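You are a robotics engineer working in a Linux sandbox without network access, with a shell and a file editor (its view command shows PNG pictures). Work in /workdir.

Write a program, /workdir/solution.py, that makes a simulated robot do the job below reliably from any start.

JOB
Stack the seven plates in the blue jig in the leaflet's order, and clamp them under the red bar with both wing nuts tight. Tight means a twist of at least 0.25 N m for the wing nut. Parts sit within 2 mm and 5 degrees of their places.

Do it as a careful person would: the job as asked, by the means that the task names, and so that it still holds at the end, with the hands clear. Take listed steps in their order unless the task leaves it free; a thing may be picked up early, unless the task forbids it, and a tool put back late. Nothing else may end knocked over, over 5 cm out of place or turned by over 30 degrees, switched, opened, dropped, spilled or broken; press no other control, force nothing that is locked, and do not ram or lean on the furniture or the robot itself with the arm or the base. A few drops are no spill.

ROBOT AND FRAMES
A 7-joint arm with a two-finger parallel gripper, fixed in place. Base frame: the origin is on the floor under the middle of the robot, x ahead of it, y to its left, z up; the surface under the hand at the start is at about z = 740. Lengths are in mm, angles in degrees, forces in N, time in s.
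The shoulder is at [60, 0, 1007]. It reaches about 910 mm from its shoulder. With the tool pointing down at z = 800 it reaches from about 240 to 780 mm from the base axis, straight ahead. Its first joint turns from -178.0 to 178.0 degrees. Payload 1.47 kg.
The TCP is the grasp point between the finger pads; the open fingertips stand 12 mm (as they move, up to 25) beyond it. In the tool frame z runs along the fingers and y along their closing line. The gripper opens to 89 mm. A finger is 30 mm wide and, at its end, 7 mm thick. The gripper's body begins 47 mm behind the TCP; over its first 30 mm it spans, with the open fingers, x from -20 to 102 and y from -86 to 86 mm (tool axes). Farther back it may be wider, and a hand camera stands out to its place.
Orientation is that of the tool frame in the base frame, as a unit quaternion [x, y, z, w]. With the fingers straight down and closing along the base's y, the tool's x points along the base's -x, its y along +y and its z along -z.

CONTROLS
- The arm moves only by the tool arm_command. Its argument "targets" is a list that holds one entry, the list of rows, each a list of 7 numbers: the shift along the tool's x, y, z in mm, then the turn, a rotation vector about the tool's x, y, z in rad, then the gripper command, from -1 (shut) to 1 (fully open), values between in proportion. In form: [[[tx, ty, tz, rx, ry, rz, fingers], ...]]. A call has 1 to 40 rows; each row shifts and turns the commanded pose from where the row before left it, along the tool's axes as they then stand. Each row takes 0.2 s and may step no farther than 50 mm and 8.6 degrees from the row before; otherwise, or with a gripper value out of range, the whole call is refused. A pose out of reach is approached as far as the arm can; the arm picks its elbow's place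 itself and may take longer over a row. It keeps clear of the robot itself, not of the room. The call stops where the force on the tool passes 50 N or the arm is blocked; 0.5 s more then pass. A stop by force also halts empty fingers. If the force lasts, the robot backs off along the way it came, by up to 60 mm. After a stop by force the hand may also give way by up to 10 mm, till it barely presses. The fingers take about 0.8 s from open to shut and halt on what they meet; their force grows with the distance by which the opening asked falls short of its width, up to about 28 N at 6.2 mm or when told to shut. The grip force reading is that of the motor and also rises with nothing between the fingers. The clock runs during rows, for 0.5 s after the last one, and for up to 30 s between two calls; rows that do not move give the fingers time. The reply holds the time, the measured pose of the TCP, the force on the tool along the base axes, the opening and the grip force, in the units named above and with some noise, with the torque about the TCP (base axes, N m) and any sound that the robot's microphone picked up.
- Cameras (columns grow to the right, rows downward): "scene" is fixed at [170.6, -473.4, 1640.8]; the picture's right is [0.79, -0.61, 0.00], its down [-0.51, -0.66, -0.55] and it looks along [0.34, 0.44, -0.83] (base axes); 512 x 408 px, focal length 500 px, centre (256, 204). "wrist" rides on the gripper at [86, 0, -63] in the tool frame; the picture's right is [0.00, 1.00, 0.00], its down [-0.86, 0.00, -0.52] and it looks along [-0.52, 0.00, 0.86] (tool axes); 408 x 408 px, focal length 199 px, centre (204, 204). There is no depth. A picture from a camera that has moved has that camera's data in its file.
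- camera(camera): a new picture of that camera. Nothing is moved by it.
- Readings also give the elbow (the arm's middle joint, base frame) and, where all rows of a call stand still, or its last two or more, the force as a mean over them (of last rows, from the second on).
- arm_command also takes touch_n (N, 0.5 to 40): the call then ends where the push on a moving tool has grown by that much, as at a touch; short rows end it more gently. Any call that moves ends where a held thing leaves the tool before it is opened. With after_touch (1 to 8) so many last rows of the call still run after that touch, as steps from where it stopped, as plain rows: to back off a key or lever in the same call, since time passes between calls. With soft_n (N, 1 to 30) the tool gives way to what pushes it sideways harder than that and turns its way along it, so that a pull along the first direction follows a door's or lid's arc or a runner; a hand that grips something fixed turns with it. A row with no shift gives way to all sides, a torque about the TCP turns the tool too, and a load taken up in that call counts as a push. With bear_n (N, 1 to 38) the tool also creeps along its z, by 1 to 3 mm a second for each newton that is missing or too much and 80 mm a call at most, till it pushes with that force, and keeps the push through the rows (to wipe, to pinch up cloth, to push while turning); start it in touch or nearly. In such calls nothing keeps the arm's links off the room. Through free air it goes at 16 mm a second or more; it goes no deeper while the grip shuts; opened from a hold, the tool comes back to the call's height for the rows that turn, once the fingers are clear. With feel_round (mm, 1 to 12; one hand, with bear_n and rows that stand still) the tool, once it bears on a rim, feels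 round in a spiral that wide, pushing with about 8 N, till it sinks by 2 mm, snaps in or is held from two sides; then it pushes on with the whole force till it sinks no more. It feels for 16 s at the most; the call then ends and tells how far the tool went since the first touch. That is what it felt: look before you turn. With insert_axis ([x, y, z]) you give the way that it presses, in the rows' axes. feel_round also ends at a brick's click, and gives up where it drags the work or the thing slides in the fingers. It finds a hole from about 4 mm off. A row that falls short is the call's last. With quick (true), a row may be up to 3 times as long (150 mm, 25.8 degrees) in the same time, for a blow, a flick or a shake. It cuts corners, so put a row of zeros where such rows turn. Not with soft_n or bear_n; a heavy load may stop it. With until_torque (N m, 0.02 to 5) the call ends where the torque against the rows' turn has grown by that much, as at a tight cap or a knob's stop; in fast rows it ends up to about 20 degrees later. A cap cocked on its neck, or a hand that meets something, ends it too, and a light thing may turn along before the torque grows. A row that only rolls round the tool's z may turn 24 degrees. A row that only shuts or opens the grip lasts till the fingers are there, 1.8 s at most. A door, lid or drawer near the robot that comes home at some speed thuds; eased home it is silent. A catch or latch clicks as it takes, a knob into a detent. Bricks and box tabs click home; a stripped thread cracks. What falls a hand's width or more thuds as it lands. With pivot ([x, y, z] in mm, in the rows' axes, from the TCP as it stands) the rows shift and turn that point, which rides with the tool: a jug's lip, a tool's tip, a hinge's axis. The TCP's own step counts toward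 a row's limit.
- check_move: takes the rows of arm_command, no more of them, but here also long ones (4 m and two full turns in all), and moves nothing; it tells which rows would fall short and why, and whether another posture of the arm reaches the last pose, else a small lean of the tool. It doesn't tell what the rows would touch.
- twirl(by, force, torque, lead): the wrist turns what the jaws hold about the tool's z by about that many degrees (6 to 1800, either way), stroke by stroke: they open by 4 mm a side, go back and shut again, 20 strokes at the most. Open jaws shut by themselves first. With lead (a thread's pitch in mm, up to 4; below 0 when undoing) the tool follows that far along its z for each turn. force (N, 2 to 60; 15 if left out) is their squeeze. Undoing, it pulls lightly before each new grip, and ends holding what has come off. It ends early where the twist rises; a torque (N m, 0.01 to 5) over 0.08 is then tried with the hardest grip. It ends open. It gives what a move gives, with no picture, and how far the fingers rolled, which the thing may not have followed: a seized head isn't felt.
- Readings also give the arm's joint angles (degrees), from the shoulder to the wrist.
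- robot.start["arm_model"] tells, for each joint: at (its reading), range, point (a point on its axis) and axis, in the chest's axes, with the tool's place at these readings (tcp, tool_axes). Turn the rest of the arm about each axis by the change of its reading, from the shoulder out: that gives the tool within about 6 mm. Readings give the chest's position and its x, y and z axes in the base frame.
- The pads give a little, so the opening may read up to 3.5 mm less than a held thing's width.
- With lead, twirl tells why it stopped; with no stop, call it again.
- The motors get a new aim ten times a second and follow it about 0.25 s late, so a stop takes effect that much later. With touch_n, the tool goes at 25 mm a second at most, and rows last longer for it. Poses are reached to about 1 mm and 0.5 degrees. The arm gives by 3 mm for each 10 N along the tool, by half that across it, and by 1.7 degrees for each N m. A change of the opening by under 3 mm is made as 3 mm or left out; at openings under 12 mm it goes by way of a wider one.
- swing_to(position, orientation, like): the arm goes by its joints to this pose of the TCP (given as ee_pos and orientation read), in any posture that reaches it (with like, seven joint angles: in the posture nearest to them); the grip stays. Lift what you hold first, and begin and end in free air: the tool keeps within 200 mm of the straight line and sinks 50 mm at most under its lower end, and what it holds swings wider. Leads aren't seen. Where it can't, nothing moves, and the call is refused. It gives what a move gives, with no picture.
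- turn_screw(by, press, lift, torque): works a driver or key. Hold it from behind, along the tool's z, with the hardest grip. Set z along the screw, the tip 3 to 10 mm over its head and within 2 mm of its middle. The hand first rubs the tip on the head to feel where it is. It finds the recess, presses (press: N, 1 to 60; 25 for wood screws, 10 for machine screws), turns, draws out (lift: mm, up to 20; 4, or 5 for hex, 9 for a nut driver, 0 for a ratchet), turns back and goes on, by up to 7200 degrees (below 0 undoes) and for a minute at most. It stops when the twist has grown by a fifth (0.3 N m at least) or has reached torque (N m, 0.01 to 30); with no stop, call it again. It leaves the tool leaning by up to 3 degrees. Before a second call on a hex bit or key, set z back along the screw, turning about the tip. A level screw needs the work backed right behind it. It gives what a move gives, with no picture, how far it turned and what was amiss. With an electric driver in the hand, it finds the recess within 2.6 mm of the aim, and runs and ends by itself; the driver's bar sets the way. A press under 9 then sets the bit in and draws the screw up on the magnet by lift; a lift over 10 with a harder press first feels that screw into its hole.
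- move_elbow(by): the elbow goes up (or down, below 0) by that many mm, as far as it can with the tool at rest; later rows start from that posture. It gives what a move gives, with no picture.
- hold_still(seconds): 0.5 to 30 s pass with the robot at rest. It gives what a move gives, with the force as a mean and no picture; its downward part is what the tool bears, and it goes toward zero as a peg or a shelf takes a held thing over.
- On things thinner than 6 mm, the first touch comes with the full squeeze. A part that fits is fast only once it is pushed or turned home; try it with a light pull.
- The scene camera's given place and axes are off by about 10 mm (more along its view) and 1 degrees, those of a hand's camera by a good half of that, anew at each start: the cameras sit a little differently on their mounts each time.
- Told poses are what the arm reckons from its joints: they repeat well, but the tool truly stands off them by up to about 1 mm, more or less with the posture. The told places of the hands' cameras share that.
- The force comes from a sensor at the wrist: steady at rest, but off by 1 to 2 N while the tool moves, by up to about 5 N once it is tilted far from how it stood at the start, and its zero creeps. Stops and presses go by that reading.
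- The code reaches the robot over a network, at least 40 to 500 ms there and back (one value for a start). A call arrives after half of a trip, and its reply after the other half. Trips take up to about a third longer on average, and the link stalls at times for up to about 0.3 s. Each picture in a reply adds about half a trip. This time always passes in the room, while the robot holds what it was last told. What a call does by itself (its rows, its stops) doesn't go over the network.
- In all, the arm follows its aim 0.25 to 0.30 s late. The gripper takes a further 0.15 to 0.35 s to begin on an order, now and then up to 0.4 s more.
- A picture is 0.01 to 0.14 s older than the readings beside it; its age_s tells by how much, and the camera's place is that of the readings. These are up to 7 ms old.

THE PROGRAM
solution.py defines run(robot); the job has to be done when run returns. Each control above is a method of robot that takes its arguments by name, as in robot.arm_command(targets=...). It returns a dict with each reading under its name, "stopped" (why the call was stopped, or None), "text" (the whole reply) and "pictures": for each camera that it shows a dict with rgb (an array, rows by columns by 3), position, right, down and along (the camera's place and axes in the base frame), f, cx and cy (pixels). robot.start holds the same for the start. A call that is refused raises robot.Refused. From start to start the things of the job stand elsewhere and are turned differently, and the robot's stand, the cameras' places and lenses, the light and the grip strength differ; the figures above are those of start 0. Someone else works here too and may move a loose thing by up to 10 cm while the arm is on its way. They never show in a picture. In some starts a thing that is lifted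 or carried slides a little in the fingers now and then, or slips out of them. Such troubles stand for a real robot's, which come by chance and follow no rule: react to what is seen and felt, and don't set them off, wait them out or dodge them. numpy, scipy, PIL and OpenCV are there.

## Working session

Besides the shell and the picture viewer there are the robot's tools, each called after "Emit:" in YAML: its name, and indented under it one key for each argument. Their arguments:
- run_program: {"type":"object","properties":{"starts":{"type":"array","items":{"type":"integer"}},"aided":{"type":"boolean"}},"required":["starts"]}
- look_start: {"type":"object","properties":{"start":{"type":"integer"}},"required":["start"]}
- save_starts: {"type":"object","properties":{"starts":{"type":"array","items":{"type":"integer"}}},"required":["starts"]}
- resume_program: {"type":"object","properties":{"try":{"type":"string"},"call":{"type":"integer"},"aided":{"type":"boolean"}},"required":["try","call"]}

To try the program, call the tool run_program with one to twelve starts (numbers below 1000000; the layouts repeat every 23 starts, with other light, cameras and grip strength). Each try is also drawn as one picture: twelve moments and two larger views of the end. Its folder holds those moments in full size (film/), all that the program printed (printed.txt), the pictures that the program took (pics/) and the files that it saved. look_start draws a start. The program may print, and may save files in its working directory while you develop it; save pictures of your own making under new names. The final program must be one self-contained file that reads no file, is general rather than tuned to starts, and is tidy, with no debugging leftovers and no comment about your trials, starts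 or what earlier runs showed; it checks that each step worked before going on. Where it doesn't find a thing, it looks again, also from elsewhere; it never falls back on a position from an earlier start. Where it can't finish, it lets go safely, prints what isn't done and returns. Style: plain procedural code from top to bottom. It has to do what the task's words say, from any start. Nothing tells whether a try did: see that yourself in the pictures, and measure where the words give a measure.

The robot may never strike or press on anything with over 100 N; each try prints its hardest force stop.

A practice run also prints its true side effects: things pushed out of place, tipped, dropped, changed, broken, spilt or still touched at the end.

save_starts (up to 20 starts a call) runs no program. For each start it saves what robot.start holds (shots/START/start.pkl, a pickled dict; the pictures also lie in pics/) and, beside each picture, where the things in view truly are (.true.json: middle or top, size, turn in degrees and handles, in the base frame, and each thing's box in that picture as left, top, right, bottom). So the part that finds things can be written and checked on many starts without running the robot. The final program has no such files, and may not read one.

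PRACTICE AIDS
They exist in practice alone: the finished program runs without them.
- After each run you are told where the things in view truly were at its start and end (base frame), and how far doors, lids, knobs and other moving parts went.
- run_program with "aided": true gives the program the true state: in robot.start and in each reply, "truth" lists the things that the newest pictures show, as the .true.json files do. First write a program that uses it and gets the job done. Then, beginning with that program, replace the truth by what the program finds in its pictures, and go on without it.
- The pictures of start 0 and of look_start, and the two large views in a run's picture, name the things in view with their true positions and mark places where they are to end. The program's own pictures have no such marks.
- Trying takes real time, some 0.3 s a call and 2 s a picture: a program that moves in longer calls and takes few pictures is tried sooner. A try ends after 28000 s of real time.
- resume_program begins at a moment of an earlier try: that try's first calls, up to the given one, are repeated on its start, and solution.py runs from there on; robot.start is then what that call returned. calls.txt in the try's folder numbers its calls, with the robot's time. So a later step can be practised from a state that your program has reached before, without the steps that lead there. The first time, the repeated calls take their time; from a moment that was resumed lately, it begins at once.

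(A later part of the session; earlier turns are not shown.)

```bash
cd /workdir && cat mk.sh && cat src/a_geo.py src/b_edge.py
```

```text
#!/bin/bash
cd /workdir; cat src/[a-y]_*.py > prog.py
if [ "$1" = final ]; then cp prog.py solution.py; elif [ -n "$1" ]; then cat prog.py src/zdebug.py > solution.py; fi
"""Stack seven plates in the jig, lay the red bar on them and tighten both wing nuts.

Lengths are in mm and angles in degrees. A pose is a 4 x 4 matrix in the base frame. The frame
of a part lies in the middle of its underside, with x along its length.
"""
from functools import cache
from itertools import product
from types import SimpleNamespace

import cv2
import numpy as np
from scipy.spatial import ConvexHull
from scipy.spatial.transform import Rotation

TABLE = 740.0
SHOULDER = np.array([60.0, 0.0, 1007.0])
REST_HEIGHT = 14.0
ANVIL_HEIGHT = 24.0
WALL_HEIGHT = 64.4
CLAMP_HEIGHT = 76.0
STUD_HEIGHT = 92.7
STUD_OFFSET = 76.0
LEAFLET_ORDER = ["black", "copper", "bright", "blued", "bright", "copper", "black"]

# Colours as log(R/G) and log(B/G), counted from the table top's colour.
COLOURS = {"table": (0, 0), "shade": (0.08, 0.03), "wood": (0.2, -0.13), "copper": (0.36, -0.22),
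           "red": (0.5, 0.19), "grey": (-0.1, 0.26), "slate": (-0.33, 0.47), "blue": (-0.33, 0.72)}
CELL = 2.0
MAP = np.stack(np.meshgrid(np.arange(290, 960, CELL), np.arange(-640, 580, CELL), [TABLE],
                           indexing="ij"), -1)[:, :, 0]

now = SimpleNamespace()


class Setback(Exception):
    """A step did not work."""


# ---------------------------------------------------------------- geometry

def frame(place=(0, 0, 0), yaw=0.0, pitch=0.0, roll=0.0):
    pose = np.eye(4)
    pose[:3, :3] = Rotation.from_euler("ZYX", [yaw, pitch, roll], degrees=True).as_matrix()
    pose[:3, 3] = place
    return pose


def nudge(change):
    """The pose that a shift (mm) and a rotation vector (rad) stand for."""
    pose = np.eye(4)
    pose[:3, :3] = Rotation.from_rotvec(change[3:]).as_matrix()
    pose[:3, 3] = change[:3]
    return pose


def carry(pose, points):
    return np.asarray(points) @ pose[:3, :3].T + pose[:3, 3]


def yaw_of(pose):
    return np.degrees(np.arctan2(-pose[0, 1], pose[1, 1]))


def tilt_of(pose):
    return np.degrees(np.arccos(min(1.0, abs(pose[2, 2]))))


def apart(one, other):
    return np.linalg.norm(one[:2, 3] - other[:2, 3])


def wrap(angle, period):
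    return (angle + period / 2) % period - period / 2


def box(xs, ys, zs):
    return np.array(list(product(xs, ys, zs)), float)


def ring(x, radius, z):
    angle = np.linspace(0, 2 * np.pi, 24, endpoint=False)
    return np.c_[x + radius * np.cos(angle), radius * np.sin(angle), np.full(24, z)]


def model(solids, holes=(), step=2.0):
    """Points along the edges of convex solids and round holes, with the faces that meet there."""
    faces, rows = [], []
    for corners in solids:
        hull = ConvexHull(corners)
        normal = hull.equations[:, :3]
        faces.append(np.unique(hull.equations.round(5), axis=0))
        for i, k in product(range(len(normal)), range(3)):
            j = hull.neighbors[i, k]
            if j > i and normal[i] @ normal[j] < 0.9999:
                a, b = corners[np.delete(hull.simplices[i], k)]
                length = np.linalg.norm(b - a)
                count = max(1, round(length / step))
                rows += [[a + (b - a) * (n + 0.5) / count, (b - a) / length, normal[i], normal[j]]
                         for n in range(count)]
    for hole in holes:
        for point in ring(*hole):
            out = (point - [hole[0], 0, hole[2]]) / hole[1]
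            rows.append([point, [-out[1], out[0], 0], [0, 0, 1], -out])
    point, along, face_a, face_b = np.array(rows).transpose(1, 0, 2)
    return SimpleNamespace(faces=faces, corners=np.vstack(solids), point=point, along=along,
                           face_a=face_a, face_b=face_b)


def jig_model():
    solids = [box((-97.9, 97.9), (-42, 42), (0, 13.5)),
              box((-50, 50), (-13, 13), (12, ANVIL_HEIGHT))]
    for end in (1, -1):
        solids.append(np.r_[box((end * 50.4, end * 59.9), (-22.2, 22.2), (12, 58)),
                            box((end * 52.3, end * 59.9), (-22.2, 22.2), [WALL_HEIGHT])])
        solids.append(np.r_[ring(end * STUD_OFFSET, 3.8, 12),
                            ring(end * STUD_OFFSET, 3.8, STUD_HEIGHT - 2),
                            ring(end * STUD_OFFSET, 3.0, STUD_HEIGHT)])
        for side in (1, -1):
            solids.append(np.r_[
                box((end * 39.3, end * 59.9), (side * 16.4, side * 22.2), (12, 58)),
                box((end * 39.3, end * 59.9), (side * 18.3, side * 22.2), [WALL_HEIGHT])])
    return model(solids, step=3.0)


def nut_model():
    profile = [(7, 2), (17.5, 7.4), (20.4, 14.2), (20.4, 21.2), (12.8, 21.2), (7, 11)]
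    wings = [np.array([(end * x, y, z) for x, z in profile for y in (-2.3, 2.3)])
             for end in (1, -1)]
    return model([np.r_[ring(0, 9.6, 0), ring(0, 7.5, 13)], *wings], [(0, 4.4, 13)], step=1.2)


def slab_model(length, width, height, holes=()):
    return model([box((-length / 2, length / 2), (-width / 2, width / 2), (0, height))], holes)


def kind(name, length, width, height, weight, proof=0.55, shape=None):
    """A kind of part; proof is how much of its outline a picture has to bear out."""
    return SimpleNamespace(name=name, length=length, width=width, height=height, weight=weight,
                           proof=proof, shape=shape or slab_model(length, width, height))


KINDS = {
    "black": kind("black plate", 100, 32, 9, 2.3, 0.42),
    "bright": kind("bright plate", 100, 32, 5, 1.25),
    "copper": kind("copper plate", 100, 32, 4, 1.1),
    "blued": kind("blued plate", 100, 32, 6, 1.55),
    "bar": kind("red bar", 180, 24, 10, 3.3, 0.6,
                slab_model(180, 24, 10, [(STUD_OFFSET, 4.6, 10), (-STUD_OFFSET, 4.6, 10)])),
    "nut": kind("wing nut", 42, 19, 21, 0.35, 0.4, nut_model()),
}
JIG = jig_model()
LEAFLET = model([np.r_[box((0, 195), (-220, 220), [0]), box([130], (-220, 220), [268])]], step=500)
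RAIL = model([box((-6, 6), (-32, 32), (0, REST_HEIGHT))], step=500)
JIG_ROOM = model([box((-98, 98), (-42, 42), (0, 20)), box((-80, 80), (-22, 22), (0, 100))], step=500)


def tip_of(opening):
    """How far the fingertips stand beyond the TCP."""
    return np.interp(opening, [0, 20, 32, 49, 67, 89], [24.7, 25.5, 25.3, 23.4, 20.0, 12.7])


def finger(opening, side):
    """Corners round one finger and its links, in the tool frame."""
    inner, tip = opening / 2, tip_of(opening)
    return np.r_[box((-13, 13), (inner, inner + 7), [tip]),
                 box((-16, 16), (inner, inner + 13), [tip - 20]),
                 box((-18, 18), (inner, inner + 40), [-47])] * [1, side, 1]


@cache
def hand(opening):
    """Points on the fingers, the gripper's body, the camera and the wrist, in the tool frame."""
    side = min(86, opening / 2 + 42)
    return model([finger(opening, 1), finger(opening, -1),
                  box((-20, 20), (-side, side), (-77, -47)),
                  box((20, 104), (-24, 24), (-100, -47)),
                  box((-50, 50), (-70, 70), (-170, -77))], step=9).point


# ---------------------------------------------------------------- fitting models to pictures

def eye_of(picture):
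    eye = np.eye(4)
    eye[:3] = np.c_[picture["right"], picture["down"], picture["along"], picture["position"]]
    return eye


def digest(picture, tool, opening):
    """A wrist picture with its edge maps, its colours and the mask of what the hand leaves free."""
    rgb = picture["rgb"].astype(np.float32)
    view = SimpleNamespace(rgb=rgb, eye=eye_of(picture), tool=tool, f=picture["f"],
                           centre=np.array([picture["cx"], picture["cy"]]) - 0.5)
    grey = rgb.mean(2)
    view.bands = np.dstack([grey, rgb[..., 0] - rgb[..., 1], rgb[..., 2] - rgb[..., 1]])
    smooth = cv2.GaussianBlur(view.bands, (0, 0), 0.7)
    gx, gy = (cv2.Sobel(smooth, -1, *way, scale=0.125) for way in ((1, 0), (0, 1)))
    xx, xy, yy = (gx * gx).sum(2), (gx * gy).sum(2), (gy * gy).sum(2)
    view.faint = 1.5 * np.sqrt(np.median(xx + yy)) + 0.008 * cv2.blur(grey, (7, 7))
    view.grain = np.dstack([xx - yy, 2 * xy]) / (xx + yy + view.faint ** 2)[..., None]
    light = np.log(np.maximum(cv2.GaussianBlur(rgb, (0, 0), 0.6) - 0.6 * np.percentile(grey, 2), 8))
    view.tint = np.dstack([light[..., 0] - light[..., 1], light[..., 2] - light[..., 1],
                           light.mean(2)])
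    view.free = np.zeros(grey.shape, np.uint8)
    view.free[2:int(0.9 * len(grey)), 2:-2] = 1
    for side in (1, -1):
        outline = project(view, carry(tool, finger(opening + 1, side)))
        cv2.fillConvexPoly(view.free, cv2.convexHull(outline.round().astype(np.int32)), 0)
    return view


def in_camera(view, points):
    eye = view.eye @ now.mount
    return (points - eye[:3, 3]) @ eye[:3, :3]


def project(view, points):
    local = in_camera(view, points)
    return local[..., :2] / np.maximum(local[..., 2:], 1) * view.f + view.centre


def sample(image, pixels, how=cv2.INTER_LINEAR):
    """Values of an image at an N x M array of pixel places."""
    return cv2.remap(image, pixels.astype(np.float32), None, how)


def outline_of(shape, pose, view):
    """The edge points that a view shows: their model places, pixels and normals in the picture."""
    eye = carry(np.linalg.inv(pose), (view.eye @ now.mount)[:3, 3])
    facing_a = ((eye - shape.point) * shape.face_a).sum(1) > 0
    facing_b = ((eye - shape.point) * shape.face_b).sum(1) > 0
    sharp = (shape.face_a * shape.face_b).sum(1) < 0.85
    shown = (facing_a != facing_b) | (facing_a & sharp)
    point, along = shape.point[shown], shape.along[shown]
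    pixel = project(view, carry(pose, point))
    shown = sample(view.free, pixel[None], cv2.INTER_NEAREST)[0] > 0
    for planes in shape.faces:
        start = planes[:, :3] @ eye + planes[:, 3] + 0.1
        fall = (eye - point) @ planes[:, :3].T + 1e-9
        enter = np.where(fall > 0, start / fall, 0).max(1)
        leave = np.where(fall < 0, start / fall, 1).min(1)
        shown &= enter >= np.minimum(leave, 1)
    way = (project(view, carry(pose, point + along)) - pixel)[shown]
    normal = way[:, ::-1] * [-1, 1] / (np.linalg.norm(way, axis=1, keepdims=True) + 1e-9)
    return point[shown], pixel[shown], normal


def agreement(grain, pixels, normal):
    """From -1 to 1: how well the picture's edges at N x M pixels run the way of N normals."""
    twice = np.c_[normal[:, 0] ** 2 - normal[:, 1] ** 2, 2 * normal[:, 0] * normal[:, 1]]
    return (sample(grain, pixels) * twice[:, None]).sum(2)


def support(shape, pose, view):
    """From 0 to 1: how well the picture bears out the outline, both along and across a model."""
    point, pixel, normal = outline_of(shape, pose, view)
    if len(point) <= 20:
        return 0.0
    score = agreement(view.grain, pixel[:, None], normal)[:, 0]
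    length = np.diff(project(view, carry(pose, [[0, 0, 0], [1, 0, 0]])), axis=0)[0]
    sides = np.abs(normal @ length) < 0.7 * np.linalg.norm(length)
    return np.sqrt(np.prod([max(0, score[part].sum()) / (part.sum() + 1) for part in (sides, ~sides)]))


def scan(shape, poses, view, span, step=1.0):
    """Tries each pose at all shifts up to span along its own axes, and returns the best."""
    steps = [np.arange(-round(s / step), round(s / step) + 1) * step for s in span]
    shifts = np.stack(np.meshgrid(*steps), -1).reshape(-1, 3)
    best, top = poses[0], -1.0
    for pose in poses:
        point, pixel, normal = outline_of(shape, pose, view)
        if len(point) > 20:
            some = slice(None, None, 1 + len(point) // 200)
            moved = carry(pose, point[some])[:, None] + shifts @ pose[:3, :3].T
            score = agreement(view.grain, project(view, moved), normal[some]).mean(0)
            score *= np.sqrt(len(point))
            if score.max() > top:
                best, top = pose @ frame(shifts[score.argmax()]), score.max()
    return best


def nearest_edges(view, pixel, normal, reach):
    """For each outline point, the distance to a strong edge near it and that edge's weight."""
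    steps = np.arange(-reach - 1, reach + 1.01, 0.5)
    line = pixel[:, None] + steps[:, None] * normal[:, None]
    aside = (normal[:, ::-1] * [-1, 1])[:, None]
    profile = sum(sample(view.bands, line + k * aside, cv2.INTER_CUBIC) for k in (-1, 0, 1)) / 3
    slope = np.linalg.norm(profile[:, 2:] - profile[:, :-2], axis=2)
    left, middle, right, steps = slope[:, :-2], slope[:, 1:-1], slope[:, 2:], steps[2:-2]
    strength = middle ** 2 / (middle ** 2 + 4 * sample(view.faint, pixel[:, None]) ** 2)
    strength *= (middle >= left) & (middle >= right)
    pick = np.arange(len(pixel)), (strength * np.exp(-(steps / reach) ** 2)).argmax(1)
    part = 0.25 * (left - right) / np.minimum(left - 2 * middle + right, -1e-6)
    return steps[pick[1]] + part[pick].clip(-0.25, 0.25), strength[pick]


def fit(shape, pose, views, leeway, mount_leeway=(1e-4,) * 6, reaches=(3, 3, 2, 2, 2, 1.5)):
    """Draws a pose, and if asked the camera's mount, onto the edges in the views.

    A leeway tells how far the guess may be off: three shifts and three turns, in its own axes.
    """
    prior = 1 / (np.r_[leeway, mount_leeway] * np.tile([1, 1, 1, *np.radians([1, 1, 1])], 2)) ** 2
    guess, mount, change = pose, now.mount, np.zeros(12)
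    for reach in reaches:
        rows, gaps, weights = [np.zeros((0, 12))], [[]], [[]]
        for view in views:
            point, pixel, normal = outline_of(shape, pose, view)
            if len(point) > 20:
                gap, weight = nearest_edges(view, pixel, normal, reach)
                local = in_camera(view, carry(pose, point))
                depth = local[:, 2:]
                pull = np.c_[normal, -(normal * local[:, :2] / depth).sum(1)] * view.f / depth
                own = pull @ (view.eye @ now.mount)[:3, :3].T @ pose[:3, :3]
                rows.append(np.c_[own, np.cross(point, own), -pull, np.cross(pull, local)])
                gaps.append(gap)
                weights.append(weight)
        rows, gaps, weights = np.vstack(rows), np.hstack(gaps), np.hstack(weights)
        step = np.zeros(12)
        for _ in range(4):
            trust = weights / (1 + ((gaps - rows @ step) / (0.3 * reach)) ** 2)
            step = np.linalg.solve((rows.T * trust) @ rows + np.diag(prior),
                                   (rows.T * trust) @ gaps - prior * change)
        change += step
        pose = guess @ nudge(change[:6])
        now.mount = mount @ nudge(change[6:])
    return pose
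```

```bash
cd /workdir && cat src/c_find.py src/d_move.py
```

```text
# ---------------------------------------------------------------- finding things on the table

def learn_table(views):
    """Takes the colour of the table top as the reference for all other colours."""
    middle = MAP[40:260:4, 110:530:4]
    tints = []
    for view in views:
        pixels = project(view, middle)
        tints.append(sample(view.tint, pixels)[sample(view.free, pixels, cv2.INTER_NEAREST) > 0])
    now.table_tint = np.median(np.vstack(tints), 0)


def colour_of(tint):
    """The place in COLOURS of the nearest colour."""
    richness = np.clip((now.table_tint[0] - now.table_tint[1]) / 0.39, 0.6, 1.5)
    own = (tint - now.table_tint)[..., None, :2] / richness
    return ((own - list(COLOURS.values())) ** 2).sum(-1).argmin(-1)


def colour_map(views, colours, height):
    """A plan of the table at a height: the share of the views that see one of these colours."""
    wanted = [list(COLOURS).index(name) for name in colours]
    hits, looks = np.zeros((2, *MAP.shape[:2]), np.float32)
    for view in views:
        pixels = project(view, MAP + [0, 0, height])
        free = sample(cv2.erode(view.free, np.ones((9, 9))), pixels, cv2.INTER_NEAREST)
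        weight = free * np.linalg.norm(MAP - view.eye[:3, 3], axis=2) ** -2 * 1e5
        hits += weight * sample(np.isin(colour_of(view.tint), wanted).astype(np.float32), pixels)
        looks += weight
    return hits / (looks + 0.01)


def patches(plan, inside, around, yaws, count, spacing):
    """The best poses for a patch whose inside is on in the plan and whose surround is off.

    Both are rectangles (x from, x to, y from, y to) in the patch's frame.
    """
    half = int(np.hypot(*np.abs(around).reshape(2, 2).max(1)) / CELL) + 1
    grid = np.mgrid[-half:half + 1, -half:half + 1] * CELL
    best, best_yaw = np.full(plan.shape, -1.0), np.zeros(plan.shape)
    for yaw in yaws:
        x, y = np.tensordot(frame(yaw=-yaw)[:2, :2], grid, 1)
        core, whole = ((x >= r[0]) & (x <= r[1]) & (y >= r[2]) & (y <= r[3])
                       for r in (inside, around))
        kernel = core / core.sum() - (whole & ~core) / (whole & ~core).sum()
        score = cv2.filter2D(plan, -1, kernel.astype(np.float32), borderType=cv2.BORDER_CONSTANT)
        best_yaw[score > best] = yaw
        best = np.maximum(best, score)
    found = []
    while len(found) < count and best.max() > 0.06:
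        cell = np.unravel_index(best.argmax(), best.shape)
        found.append(frame(MAP[cell], best_yaw[cell]))
        best[np.linalg.norm(MAP - MAP[cell], axis=2) < spacing] = -1
    return found


def best_views(shape, pose, views, count):
    """The views that show most of a thing, and from nearest."""
    shown = [len(outline_of(shape, pose, view)[0]) for view in views]
    worth = [n / np.linalg.norm(view.eye[:3, 3] - pose[:3, 3]) for n, view in zip(shown, views)]
    return [views[i] for i in np.argsort(worth)[::-1][:count] if shown[i] > max(20, 0.6 * max(shown))]


def find_jig(views):
    plan = colour_map(views, ["grey", "slate", "blue"], 13) + colour_map(views, ["slate"], 13)
    best, top = None, 0.3
    for guess in patches(plan, (-98, 98, -42, 42), (-114, 114, -58, 58), range(0, 180, 5), 3, 80):
        for view in best_views(JIG, guess, views, 2):
            pose = scan(JIG, [guess @ frame(yaw=a) for a in (-4, -2, 0, 2, 4)], view, (14, 14, 0))
            pose = fit(JIG, pose, [view], (5, 5, 5, 1, 1, 3))
            if support(JIG, pose, view) > top:
                best, top = frame([*pose[:2, 3], TABLE], yaw_of(pose)), support(JIG, pose, view)
    return best


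def find_leaflet(views):
    """The middle of the leaflet's foot, with x pointing to its back."""
    plan = colour_map(views, ["grey", "slate", "blue", "red"], 0)
    plan[MAP[..., 0] < now.jig[0, 3] + 50] = 0
    found = patches(plan, (0, 24, -210, 210), (-24, 24, -240, 240), range(-40, 41, 2), 1, 100)
    return found[0] if found else None


def face_tint(part, pose, view):
    """The colour of a slab's top face."""
    spots = box(np.linspace(-0.35, 0.35, 15) * part.length, (-7, 0, 7), [part.height])
    return np.median(sample(view.tint, project(view, carry(pose, spots))[None])[0], 0)


def lying(part, guess, view, span):
    """Fits a part that lies flat near the guess, on the table or on a rest."""
    if part is KINDS["nut"]:
        turns, heights = range(0, 180, 8), [0]
    else:
        turns, heights = range(-6, 7, 2), [0, REST_HEIGHT]
    eye = view.eye[:3, 3]
    places = [eye + (guess[:3, 3] - eye) * (eye[2] - TABLE - h) / (eye[2] - guess[2, 3])
              for h in heights]
    poses = [frame(place, yaw_of(guess) + turn) for place in places for turn in turns]
    pose = scan(part.shape, poses, view, (span, span, 0))
    return fit(part.shape, pose, [view], (3, 3, 0.2, 0.2, 0.2, 5), reaches=(2, 2, 1.5, 1.5))


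def covers(pose, xs, ys, points):
    """Whether points lie over a rectangle in a pose's frame."""
    local = carry(np.linalg.inv(pose), points)
    return ((local[..., 0] > xs[0]) & (local[..., 0] < xs[1])
            & (local[..., 1] > ys[0]) & (local[..., 1] < ys[1]))


def find_shapes(part, colours, views, count):
    """The poses of all flat-lying things of a part's shape that show one of these colours."""
    length, width = part.length / 2, part.width / 2
    found = []
    for colour in colours:
        plan = colour_map(views, [colour], 16)
        plan[covers(now.jig, (-100, 100), (-45, 45), MAP)] = 0
        plan[covers(now.leaflet, (-2, 400), (-230, 230), MAP)] = 0
        if part is KINDS["nut"]:
            guesses = patches(plan, (-8, 8, -8, 8), (-26, 26, -26, 26), [0], 12 * count, 30)
        else:
            guesses = patches(np.sqrt(plan), (-length, length, -width, width),
                              (-length - 10, length + 10, -width - 10, width + 10),
                              range(0, 180, 5), 2 * count + 2, 35)
        for guess in guesses:
            guess[2, 3] += max(0, 16 - part.height)
            near = best_views(part.shape, guess, views, 3)
            poses = [lying(part, guess, view, 6) for view in near]
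            poses = [fit(part.shape, pose, near, (3, 3, 2, 0.5, 0.5, 5)) for pose in poses]
            found += [(np.mean([support(part.shape, pose, view) for view in near]), pose)
                      for pose in poses]
    kept = []
    for score, pose in sorted(found, key=lambda entry: -entry[0]):
        middle = carry(pose, box(np.linspace(-0.8, 0.8, 9) * length, [0], [0]))
        if score > part.proof and not any(
                covers(other, (-length, length), (-width - 6, width + 6), middle).any()
                for other in kept):
            kept.append(pose)
    return kept


def find_parts(views):
    """All loose parts that the views show, each with its kind and pose."""
    names, plate = list(COLOURS), KINDS["bright"]
    parts, greys = [], []
    for pose in find_shapes(plate, ["grey", "copper", "blue"], views, 4):
        tints = np.array([face_tint(plate, pose, view)
                          for view in best_views(plate.shape, pose, views, 8)])
        colours = [names[i] for i in colour_of(tints)]
        if "copper" in colours or "wood" in colours:
            parts.append(("copper", pose))
        elif "blue" in colours:
            parts.append(("blued", pose))
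        elif "grey" in colours:
            greys.append((np.median(tints[:, 2]) - now.table_tint[2], pose))
    greys.sort(key=lambda entry: entry[0])
    blacks = now.todo.count("black")
    if len(greys) != blacks + now.todo.count("bright"):
        blacks = sum(shade < -0.4 for shade, _ in greys)
    parts += [("black" if i < blacks else "bright", pose) for i, (_, pose) in enumerate(greys)]
    parts = [(name, pose @ frame([0, 0, plate.height - KINDS[name].height])) for name, pose in parts]
    parts += [("bar", pose) for pose in find_shapes(KINDS["bar"], ["red"], views, 1)[:1]]
    parts += [("nut", pose) for pose in find_shapes(KINDS["nut"], ["grey"], views, 2)[:2]]
    return [SimpleNamespace(name=name, pose=pose) for name, pose in parts]


# ---------------------------------------------------------------- moving the arm

def downward(place, yaw, lean=0.0):
    """A tool pose with the fingers down; a lean points them toward the camera's side."""
    return frame(place, yaw, 180 + lean)


def raised(pose, by):
    return frame([0, 0, by]) @ pose


def bearing(pose):
    return np.degrees(np.arctan2(pose[1, 3], pose[0, 3] - SHOULDER[0]))


def wrist_turn(pose):
    """Where a tool pose lies in the last joint's range, from 0 to 360."""
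    return (bearing(pose) - yaw_of(pose)) % 360


def overreach(pose):
    """By how much a tool pose is too far for the arm; below 0 where it is within reach."""
    arm = carry(pose, [0, 0, -246.8]) - SHOULDER
    along = arm @ pose[:3, 2]
    return np.hypot(along, np.linalg.norm(arm - along * pose[:3, 2]) - 76) - 636


def drawn_in(pose):
    """The pose, moved toward the robot as far as is needed to reach it."""
    while overreach(pose) > 0 and pose[0, 3] > 200:
        pose = frame(carry(frame(yaw=bearing(pose)), [-3, 0, 0])) @ pose
    return pose


def way(start, goal, step=40.0, turn=8.0):
    """Poses along a straight line, turning the way that the last joint allows."""
    spin = (bearing(goal) - wrist_turn(goal)) - (bearing(start) - wrist_turn(start))
    rest = Rotation.from_matrix((frame(yaw=spin) @ start)[:3, :3].T @ goal[:3, :3]).as_rotvec()
    shift = goal[:3, 3] - start[:3, 3]
    count = 1 + int(max(np.linalg.norm(shift) / step,
                        (abs(spin) + np.degrees(np.linalg.norm(rest))) / turn))
    poses = []
    for share in np.arange(1, count + 1) / count:
        poses.append(frame(yaw=spin * share) @ start @ nudge(np.r_[0, 0, 0, rest * share]))
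        poses[-1][:3, 3] = start[:3, 3] + shift * share
    return poses


def clearance(points, but=None):
    """The gap between points and the nearest known thing."""
    things = [(now.jig, JIG_ROOM), (now.leaflet, LEAFLET)] + [(rail, RAIL) for rail in now.rails]
    things += [(part.pose, KINDS[part.name].shape) for part in now.parts if part is not but]
    gap = np.inf
    for pose, shape in things:
        if pose is not None:
            local = carry(np.linalg.inv(pose), points)
            for planes in shape.faces:
                gap = min(gap, (local @ planes[:, :3].T + planes[:, 3]).max(1).min())
    return gap


def note(reply):
    """Keeps a reply's readings, and tells whether the call ran to its end."""
    now.tool = np.eye(4)
    now.tool[:3] = np.c_[Rotation.from_quat(reply["orientation"]).as_matrix(), reply["ee_pos"]]
    now.opening = reply["opening"]
    now.force, now.torque = np.array(reply["contact_force"]), np.array(reply["ft_torque"])
    return not reply.get("stopped")


def follow(poses, **options):
    """Moves through poses, and tells whether the last one was reached without a stop."""
    rows = []
    for before, after in zip([now.tool, *poses], poses):
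        step = np.linalg.inv(before) @ after
        rows.append([*step[:3, 3].tolist(), *Rotation.from_matrix(step[:3, :3]).as_rotvec().tolist(),
                     now.fingers])
    return all(note(now.robot.arm_command(targets=[rows[i:i + 40]], **options))
               for i in range(0, len(rows), 40))


def move(*goals, step=40.0):
    """Moves through free air."""
    poses = [now.tool]
    for goal in goals:
        poses += way(poses[-1], goal, step)
    if not follow(poses[1:] + poses[-1:]):
        raise Setback("a move was cut short")


def settle(goal):
    """Comes down onto a pose in steps, each of which corrects what the arm missed before."""
    for above in (7, 2, 1, 0.5, 0, 0):
        move(raised(goal, above))
        miss = np.linalg.inv(goal) @ now.tool
        if above < 7 and apart(goal, now.tool) < 0.5 and abs(yaw_of(miss)) < 0.4:
            break


def feel(goal, force, step):
    """Moves slowly until a touch, and tells whether the goal was reached without one."""
    return follow(way(now.tool, goal, step), touch_n=force)


def travel(goal):
    """Goes to a tool pose: up, over and down, on a way that clears the known things."""
    points = hand(round(now.opening))
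    if now.load is not None:
        points = np.r_[points, carry(now.load.pose, KINDS[now.load.name].shape.point[::4])]
    best, widest = None, -np.inf
    for height, back in ((880, 0), (920, 0), (920, 50), (970, 50), (970, 120)):
        ends = [frame([-back, 0, max(0, height - pose[2, 3])]) @ pose for pose in (now.tool, goal)]
        across = [drawn_in(pose) for pose in [ends[0], *way(*ends)]]
        gap = clearance(np.vstack([carry(pose, points) for pose in across]))
        if gap > widest + 1:
            best, widest = across, gap
        if gap > 12:
            break
    move(*best, goal, step=46.0)


def grip(opening):
    fingers = float(np.clip(opening / 44.45 - 1, -1, 1))
    if fingers != now.fingers:
        now.fingers = fingers
        follow([now.tool])


def wait():
    """Lets the arm come to rest, so that the force is a steady mean."""
    note(now.robot.hold_still(seconds=0.5))


def look():
    """Takes a wrist picture; the camera's place also gives a steadier pose of the tool."""
    picture = now.robot.camera(camera="wrist")["pictures"]["wrist"]
    now.offsets.append(np.linalg.inv(eye_of(picture)) @ now.tool)
    now.tool = eye_of(picture) @ np.mean(now.offsets, 0)
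    return digest(picture, now.tool, now.opening)
```

```bash
cd /workdir && cat src/e_scene.py src/f_pick.py src/g_stack.py
```

```text
# ---------------------------------------------------------------- getting to know the table

def sweep(turn):
    """Pictures of the whole table from above; each turn sees it from other places."""
    rows = [((470, 15), (590, 25)), ((380, 15), (530, 25)), ((430, 30), (610, 10))][turn % 3]
    across = [(330, 110, -120, -350), (390, 210, 0, -210, -420), (280, 60, -170, -400)][turn % 3]
    grip(89)
    views = []
    for (x, lean), ys in zip(rows, (across, across[::-1])):
        for y in ys:
            travel(drawn_in(downward([x, y, 950], -180, lean)))
            views.append(look())
    return views


def measure_jig():
    """Looks at the jig from all round, to fit both its pose and the camera's mount."""
    now.jig = frame(now.jig[:3, 3], 90 + wrap(yaw_of(now.jig) - 90, 180))
    views = []
    for along, across, height, yaw in ((0, 0, 160, 45), (0, -10, 160, 0), (15, -10, 125, 0),
                                       (0, 45, 175, 90), (0, 25, 135, 90), (0, -10, 160, 135),
                                       (45, -10, 135, 180), (-30, -10, 135, 180),
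                                       (0, 0, 165, 180), (0, 0, 120, 180)):
        travel(drawn_in(now.jig @ downward([along, across, height], yaw)))
        views.append(look())
    leeway = (10, 10, 0.1, 0.1, 0.1, 4)
    now.jig = fit(JIG, now.jig, views, leeway, (6, 6, 6, 1, 1, 1), (12, 10, 8, 8, 6, 6, 4, 4))
    now.jig = fit(JIG, now.jig, views, leeway, (2, 2, 2, 1, 1, 1))
    return min(support(JIG, now.jig, view) for view in views) > 0.4


def take_stock(views):
    """Finds the parts that are still to be fitted, and tells whether all are there."""
    now.leaflet = find_leaflet(views)
    now.parts = find_parts(views)
    for part in now.parts:
        if part.name != "nut" and abs(part.pose[2, 3] - TABLE - REST_HEIGHT) < 4:
            now.rails += [part.pose @ frame([x, 0, -REST_HEIGHT]) for x in (-30, 30)]
    return sorted(part.name for part in now.parts) == sorted(now.todo)


def search(views=()):
    """Sweeps the table, again and from elsewhere, until all parts are found."""
    views = list(views)
    for turn in range(bool(views), 3):
        if views and take_stock(views):
            return
        views = views[-10:] + sweep(turn)
    take_stock(views)


def get_ready():
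    start = downward([450, now.tool[1, 3] / 2, 1070], -180)
    note(now.robot.swing_to(position=start[:3, 3].tolist(),
                            orientation=Rotation.from_matrix(start[:3, :3]).as_quat().tolist(),
                            like=[float(bearing(start)), -10, 0, 110, 0, 80, 0]))
    for turn in range(3):
        now.mount = np.eye(4)
        views = sweep(turn)
        learn_table(views)
        now.jig = find_jig(views)
        if now.jig is not None:
            now.leaflet = find_leaflet(views)
            if measure_jig():
                return search(views)
    raise Setback("the jig was not found")


# ---------------------------------------------------------------- picking up

def grasps(part):
    """Ways to take a part: each is a cost, a tool pose, an opening and the width then held."""
    what, pose = KINDS[part.name], part.pose
    leans = (0, 4, 8, 12, 16, 20, 24, 28, 33)
    if part.name == "nut":
        ways = [(0, yaw, 0, lean, 56, 42) for yaw in (90, 270) for lean in leans]
        ways += [(20 + abs(twist) / 3, yaw + twist, 0, lean, 38, 18)
                 for yaw in (0, 180) for twist in (0, -25, 25) for lean in leans]
    else:
        ways = [(0.5 * abs(twist), yaw + twist, 0, lean, 50, what.width)
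                for yaw in (0, 180) for twist in (0, -10, 10, -20, 20) for lean in leans]
        ways += [(8, yaw, shift, 0, 50, what.width) for yaw in (0, 180) for shift in (-15, 15)]
    for cost, yaw, shift, lean, opening, width in ways:
        sink = np.sin(np.radians(lean))
        low = 2.5 if part.name == "nut" else what.height - 9.5 - 5 * sink
        tool = pose @ downward([shift, 0, low + 11 * sink], yaw, lean)
        tool = tool @ frame([0, 0, -tip_of(width)])
        lowest = carry(tool, box((-11, 11), (-width / 2, width / 2), [tip_of(width)]))[:, 2].min()
        tool = raised(tool, max(0, TABLE + 0.3 - lowest))
        if overreach(tool) < 0 and 15 < wrist_turn(tool) < 345:
            yield SimpleNamespace(cost=cost + lean + abs(wrist_turn(tool) - 180) / 90, tool=tool,
                                  opening=opening, width=width, lean=lean, twist=wrap(yaw, 90))


def best_grasp(part):
    best, lowest = None, np.inf
    for grasp in sorted(grasps(part), key=lambda grasp: grasp.cost):
        if grasp.cost < lowest:
            gap = clearance(carry(grasp.tool, hand(grasp.opening)), but=part)
            if grasp.cost + 8 * max(0, 4 - gap) < lowest:
                best, lowest = grasp, grasp.cost + 8 * max(0, 4 - gap)
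    if best is None:
        raise Setback(f"the {KINDS[part.name].name} is out of reach")
    return best


def backed(tool, by):
    return drawn_in(tool @ frame([0, 0, -by]))


def check_place(part):
    """Takes a close look at a part, and tells whether it lies where it is expected."""
    what, view = KINDS[part.name], look()
    turns = range(0, 180, 8) if part.name == "nut" else range(-6, 7, 2)
    pose = scan(what.shape, [part.pose @ frame(yaw=turn) for turn in turns], view,
                (what.length / 5, 8, 0))
    pose = fit(what.shape, pose, [view], (3, 3, 0.5, 0.3, 0.3, 5))
    if support(what.shape, pose, view) < what.proof:
        return False
    part.pose = pose
    return True


def pick(name):
    """Takes up the nearest part of a kind, and returns the grasp."""
    what = KINDS[name]
    if not any(part.name == name for part in now.parts):
        raise Setback(f"no {what.name} was found")
    part = min((part for part in now.parts if part.name == name),
               key=lambda part: apart(part.pose, now.jig))
    grasp = best_grasp(part)
    grip(grasp.opening)
    travel(backed(grasp.tool, 42))
    if not check_place(part):
        move(drawn_in(backed(grasp.tool, 70) @ frame([-40, 0, 0])))
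        if not check_place(part):
            raise Setback(f"the {what.name} is not where it was")
    grasp = best_grasp(part)
    grip(grasp.opening)
    if abs(wrist_turn(grasp.tool) - wrist_turn(now.tool)) > 30:
        travel(backed(grasp.tool, 42))
    settle(backed(grasp.tool, 22 if name == "nut" else 14))
    wait()
    empty = now.force[2]
    if not feel(grasp.tool, 6, 2.5):
        if now.tool[2, 3] > grasp.tool[2, 3] + 2.5:
            raise Setback(f"the fingers met something over the {what.name}")
        move(raised(now.tool, 0.3 + tip_of(grasp.width) - tip_of(grasp.opening)))
    grip(0)
    if not -4 < now.opening - grasp.width < 2 + 0.4 * abs(grasp.twist):
        grip(grasp.opening)
        raise Setback(f"the fingers missed the {what.name}")
    now.parts = [other for other in now.parts if other is not part]
    held = np.linalg.inv(now.tool) @ part.pose @ frame(yaw=grasp.twist)
    held[1, 3] = 0
    now.load = SimpleNamespace(name=name, pose=held, grasp=grasp, source=part.pose)
    move(drawn_in(raised(now.tool, 25)), step=8)
    wait()
    now.load.weight = empty - now.force[2]


def check_hold():
    """Measures how the held part sits in the fingers now."""
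    what, held = KINDS[now.load.name], now.load.pose
    view = look()
    across = np.abs(held[1, :3]) > 0.7
    middle = frame([0, 0, what.height / 2])
    turned = [now.tool @ held @ middle @ nudge(np.r_[0, 0, 0, across * np.radians(turn)])
              @ np.linalg.inv(middle) for turn in range(-26, 27, 2)]
    pose = scan(what.shape, turned, view, np.where(across, 0, 12))
    pose = fit(what.shape, pose, [view], np.r_[np.where(across, 1, 3), np.where(across, 3, 0.7)])
    if now.opening < now.load.grasp.width - 5 or support(what.shape, pose, view) < 0.35:
        raise Setback(f"the {what.name} has shifted in the fingers")
    now.load.pose = np.linalg.inv(now.tool) @ pose


def tool_for(pose):
    """The tool pose that brings the held part to a pose, or to the same turned end for end."""
    tools = [pose @ frame(yaw=yaw) @ np.linalg.inv(now.load.pose) for yaw in (0, 180)]
    return min(tools, key=lambda tool: abs(wrist_turn(tool) - 110))


def set_aside():
    """Puts the held part down on a free spot of the table."""
    name, points = now.load.name, hand(56)
    load = carry(now.load.pose, KINDS[name].shape.point[::4])
    yaw = 90 * (abs(now.load.pose[1, 0]) > 0.7)
    spots = []
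    for x, y in product(range(400, 621, 20), range(-380, 381, 20)):
        tool = tool_for(frame([x, y, TABLE], yaw + np.degrees(np.arctan2(y, x - SHOULDER[0]))))
        gap = clearance(carry(tool, np.r_[points[::3], load]))
        spots.append((20 * max(0, 25 - gap) + 20 * max(0, overreach(tool) + 20)
                      + apart(tool, now.tool), tool))
    tool = min(spots, key=lambda spot: spot[0])[1]
    travel(raised(tool, 20))
    feel(raised(tool, -1), 4, 1.5)
    now.parts.append(SimpleNamespace(name=name, pose=tool @ now.load.pose))
    let_go(now.opening + 14)
    move(backed(now.tool, 40))


def let_go(opening):
    grip(opening)
    now.load = None


# ---------------------------------------------------------------- stacking

def probe(height):
    """Presses lightly on the middle of the stack, and returns the height of what was touched."""
    tool = now.jig @ downward([0, 0, height + tip_of(0)], 180)
    move(raised(tool, max(12, now.tool[2, 3] + 18 - tool[2, 3])))
    grip(0)
    if feel(raised(tool, 4), 5, 2.0):
        feel(raised(tool, -12), 5, 1.0)
    found = height + now.tool[2, 3] - tool[2, 3]
    move(raised(now.tool, 50))
    return found


def lower_in(seat, mouth):
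    """Lowers the held part through the jig's mouth to its seat, both heights above the table."""
    travel(tool_for(raised(now.jig, STUD_HEIGHT + 14)))
    for _ in range(3):
        check_hold()
        goal = tool_for(raised(now.jig, seat))
        settle(raised(goal, mouth - seat + 3))
        wait()
        free = now.force
        for _ in range(4):
            if feel(goal, 12, 2.0) or now.tool[2, 3] < goal[2, 3] + 1:
                return
            if now.opening < 10:
                raise Setback("the part slipped out of the fingers")
            wait()
            goal = frame([*(now.force - free)[:2] * 0.12, 0]) @ goal
            tips = carry(now.tool, box((-11, 11), [0], [tip_of(now.opening)]))[:, 2].min()
            if tips < now.jig[2, 3] + seat + 0.5 and now.tool[2, 3] < goal[2, 3] + mouth - seat - 1:
                return
        move(raised(goal, STUD_HEIGHT + 14 - seat), step=10)
    raise Setback("the part does not go into the jig")


def stack(name, seat):
    """Lays a plate or the bar on the stack, whose top is at the seat's height."""
    what = KINDS[name]
    pick(name)
    lower_in(seat, STUD_HEIGHT if name == "bar" else WALL_HEIGHT)
    let_go(what.width + 12)
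    if abs(probe(seat + what.height) - seat - what.height) > 2.2:
        raise Setback(f"the {what.name} does not lie on the stack")
```

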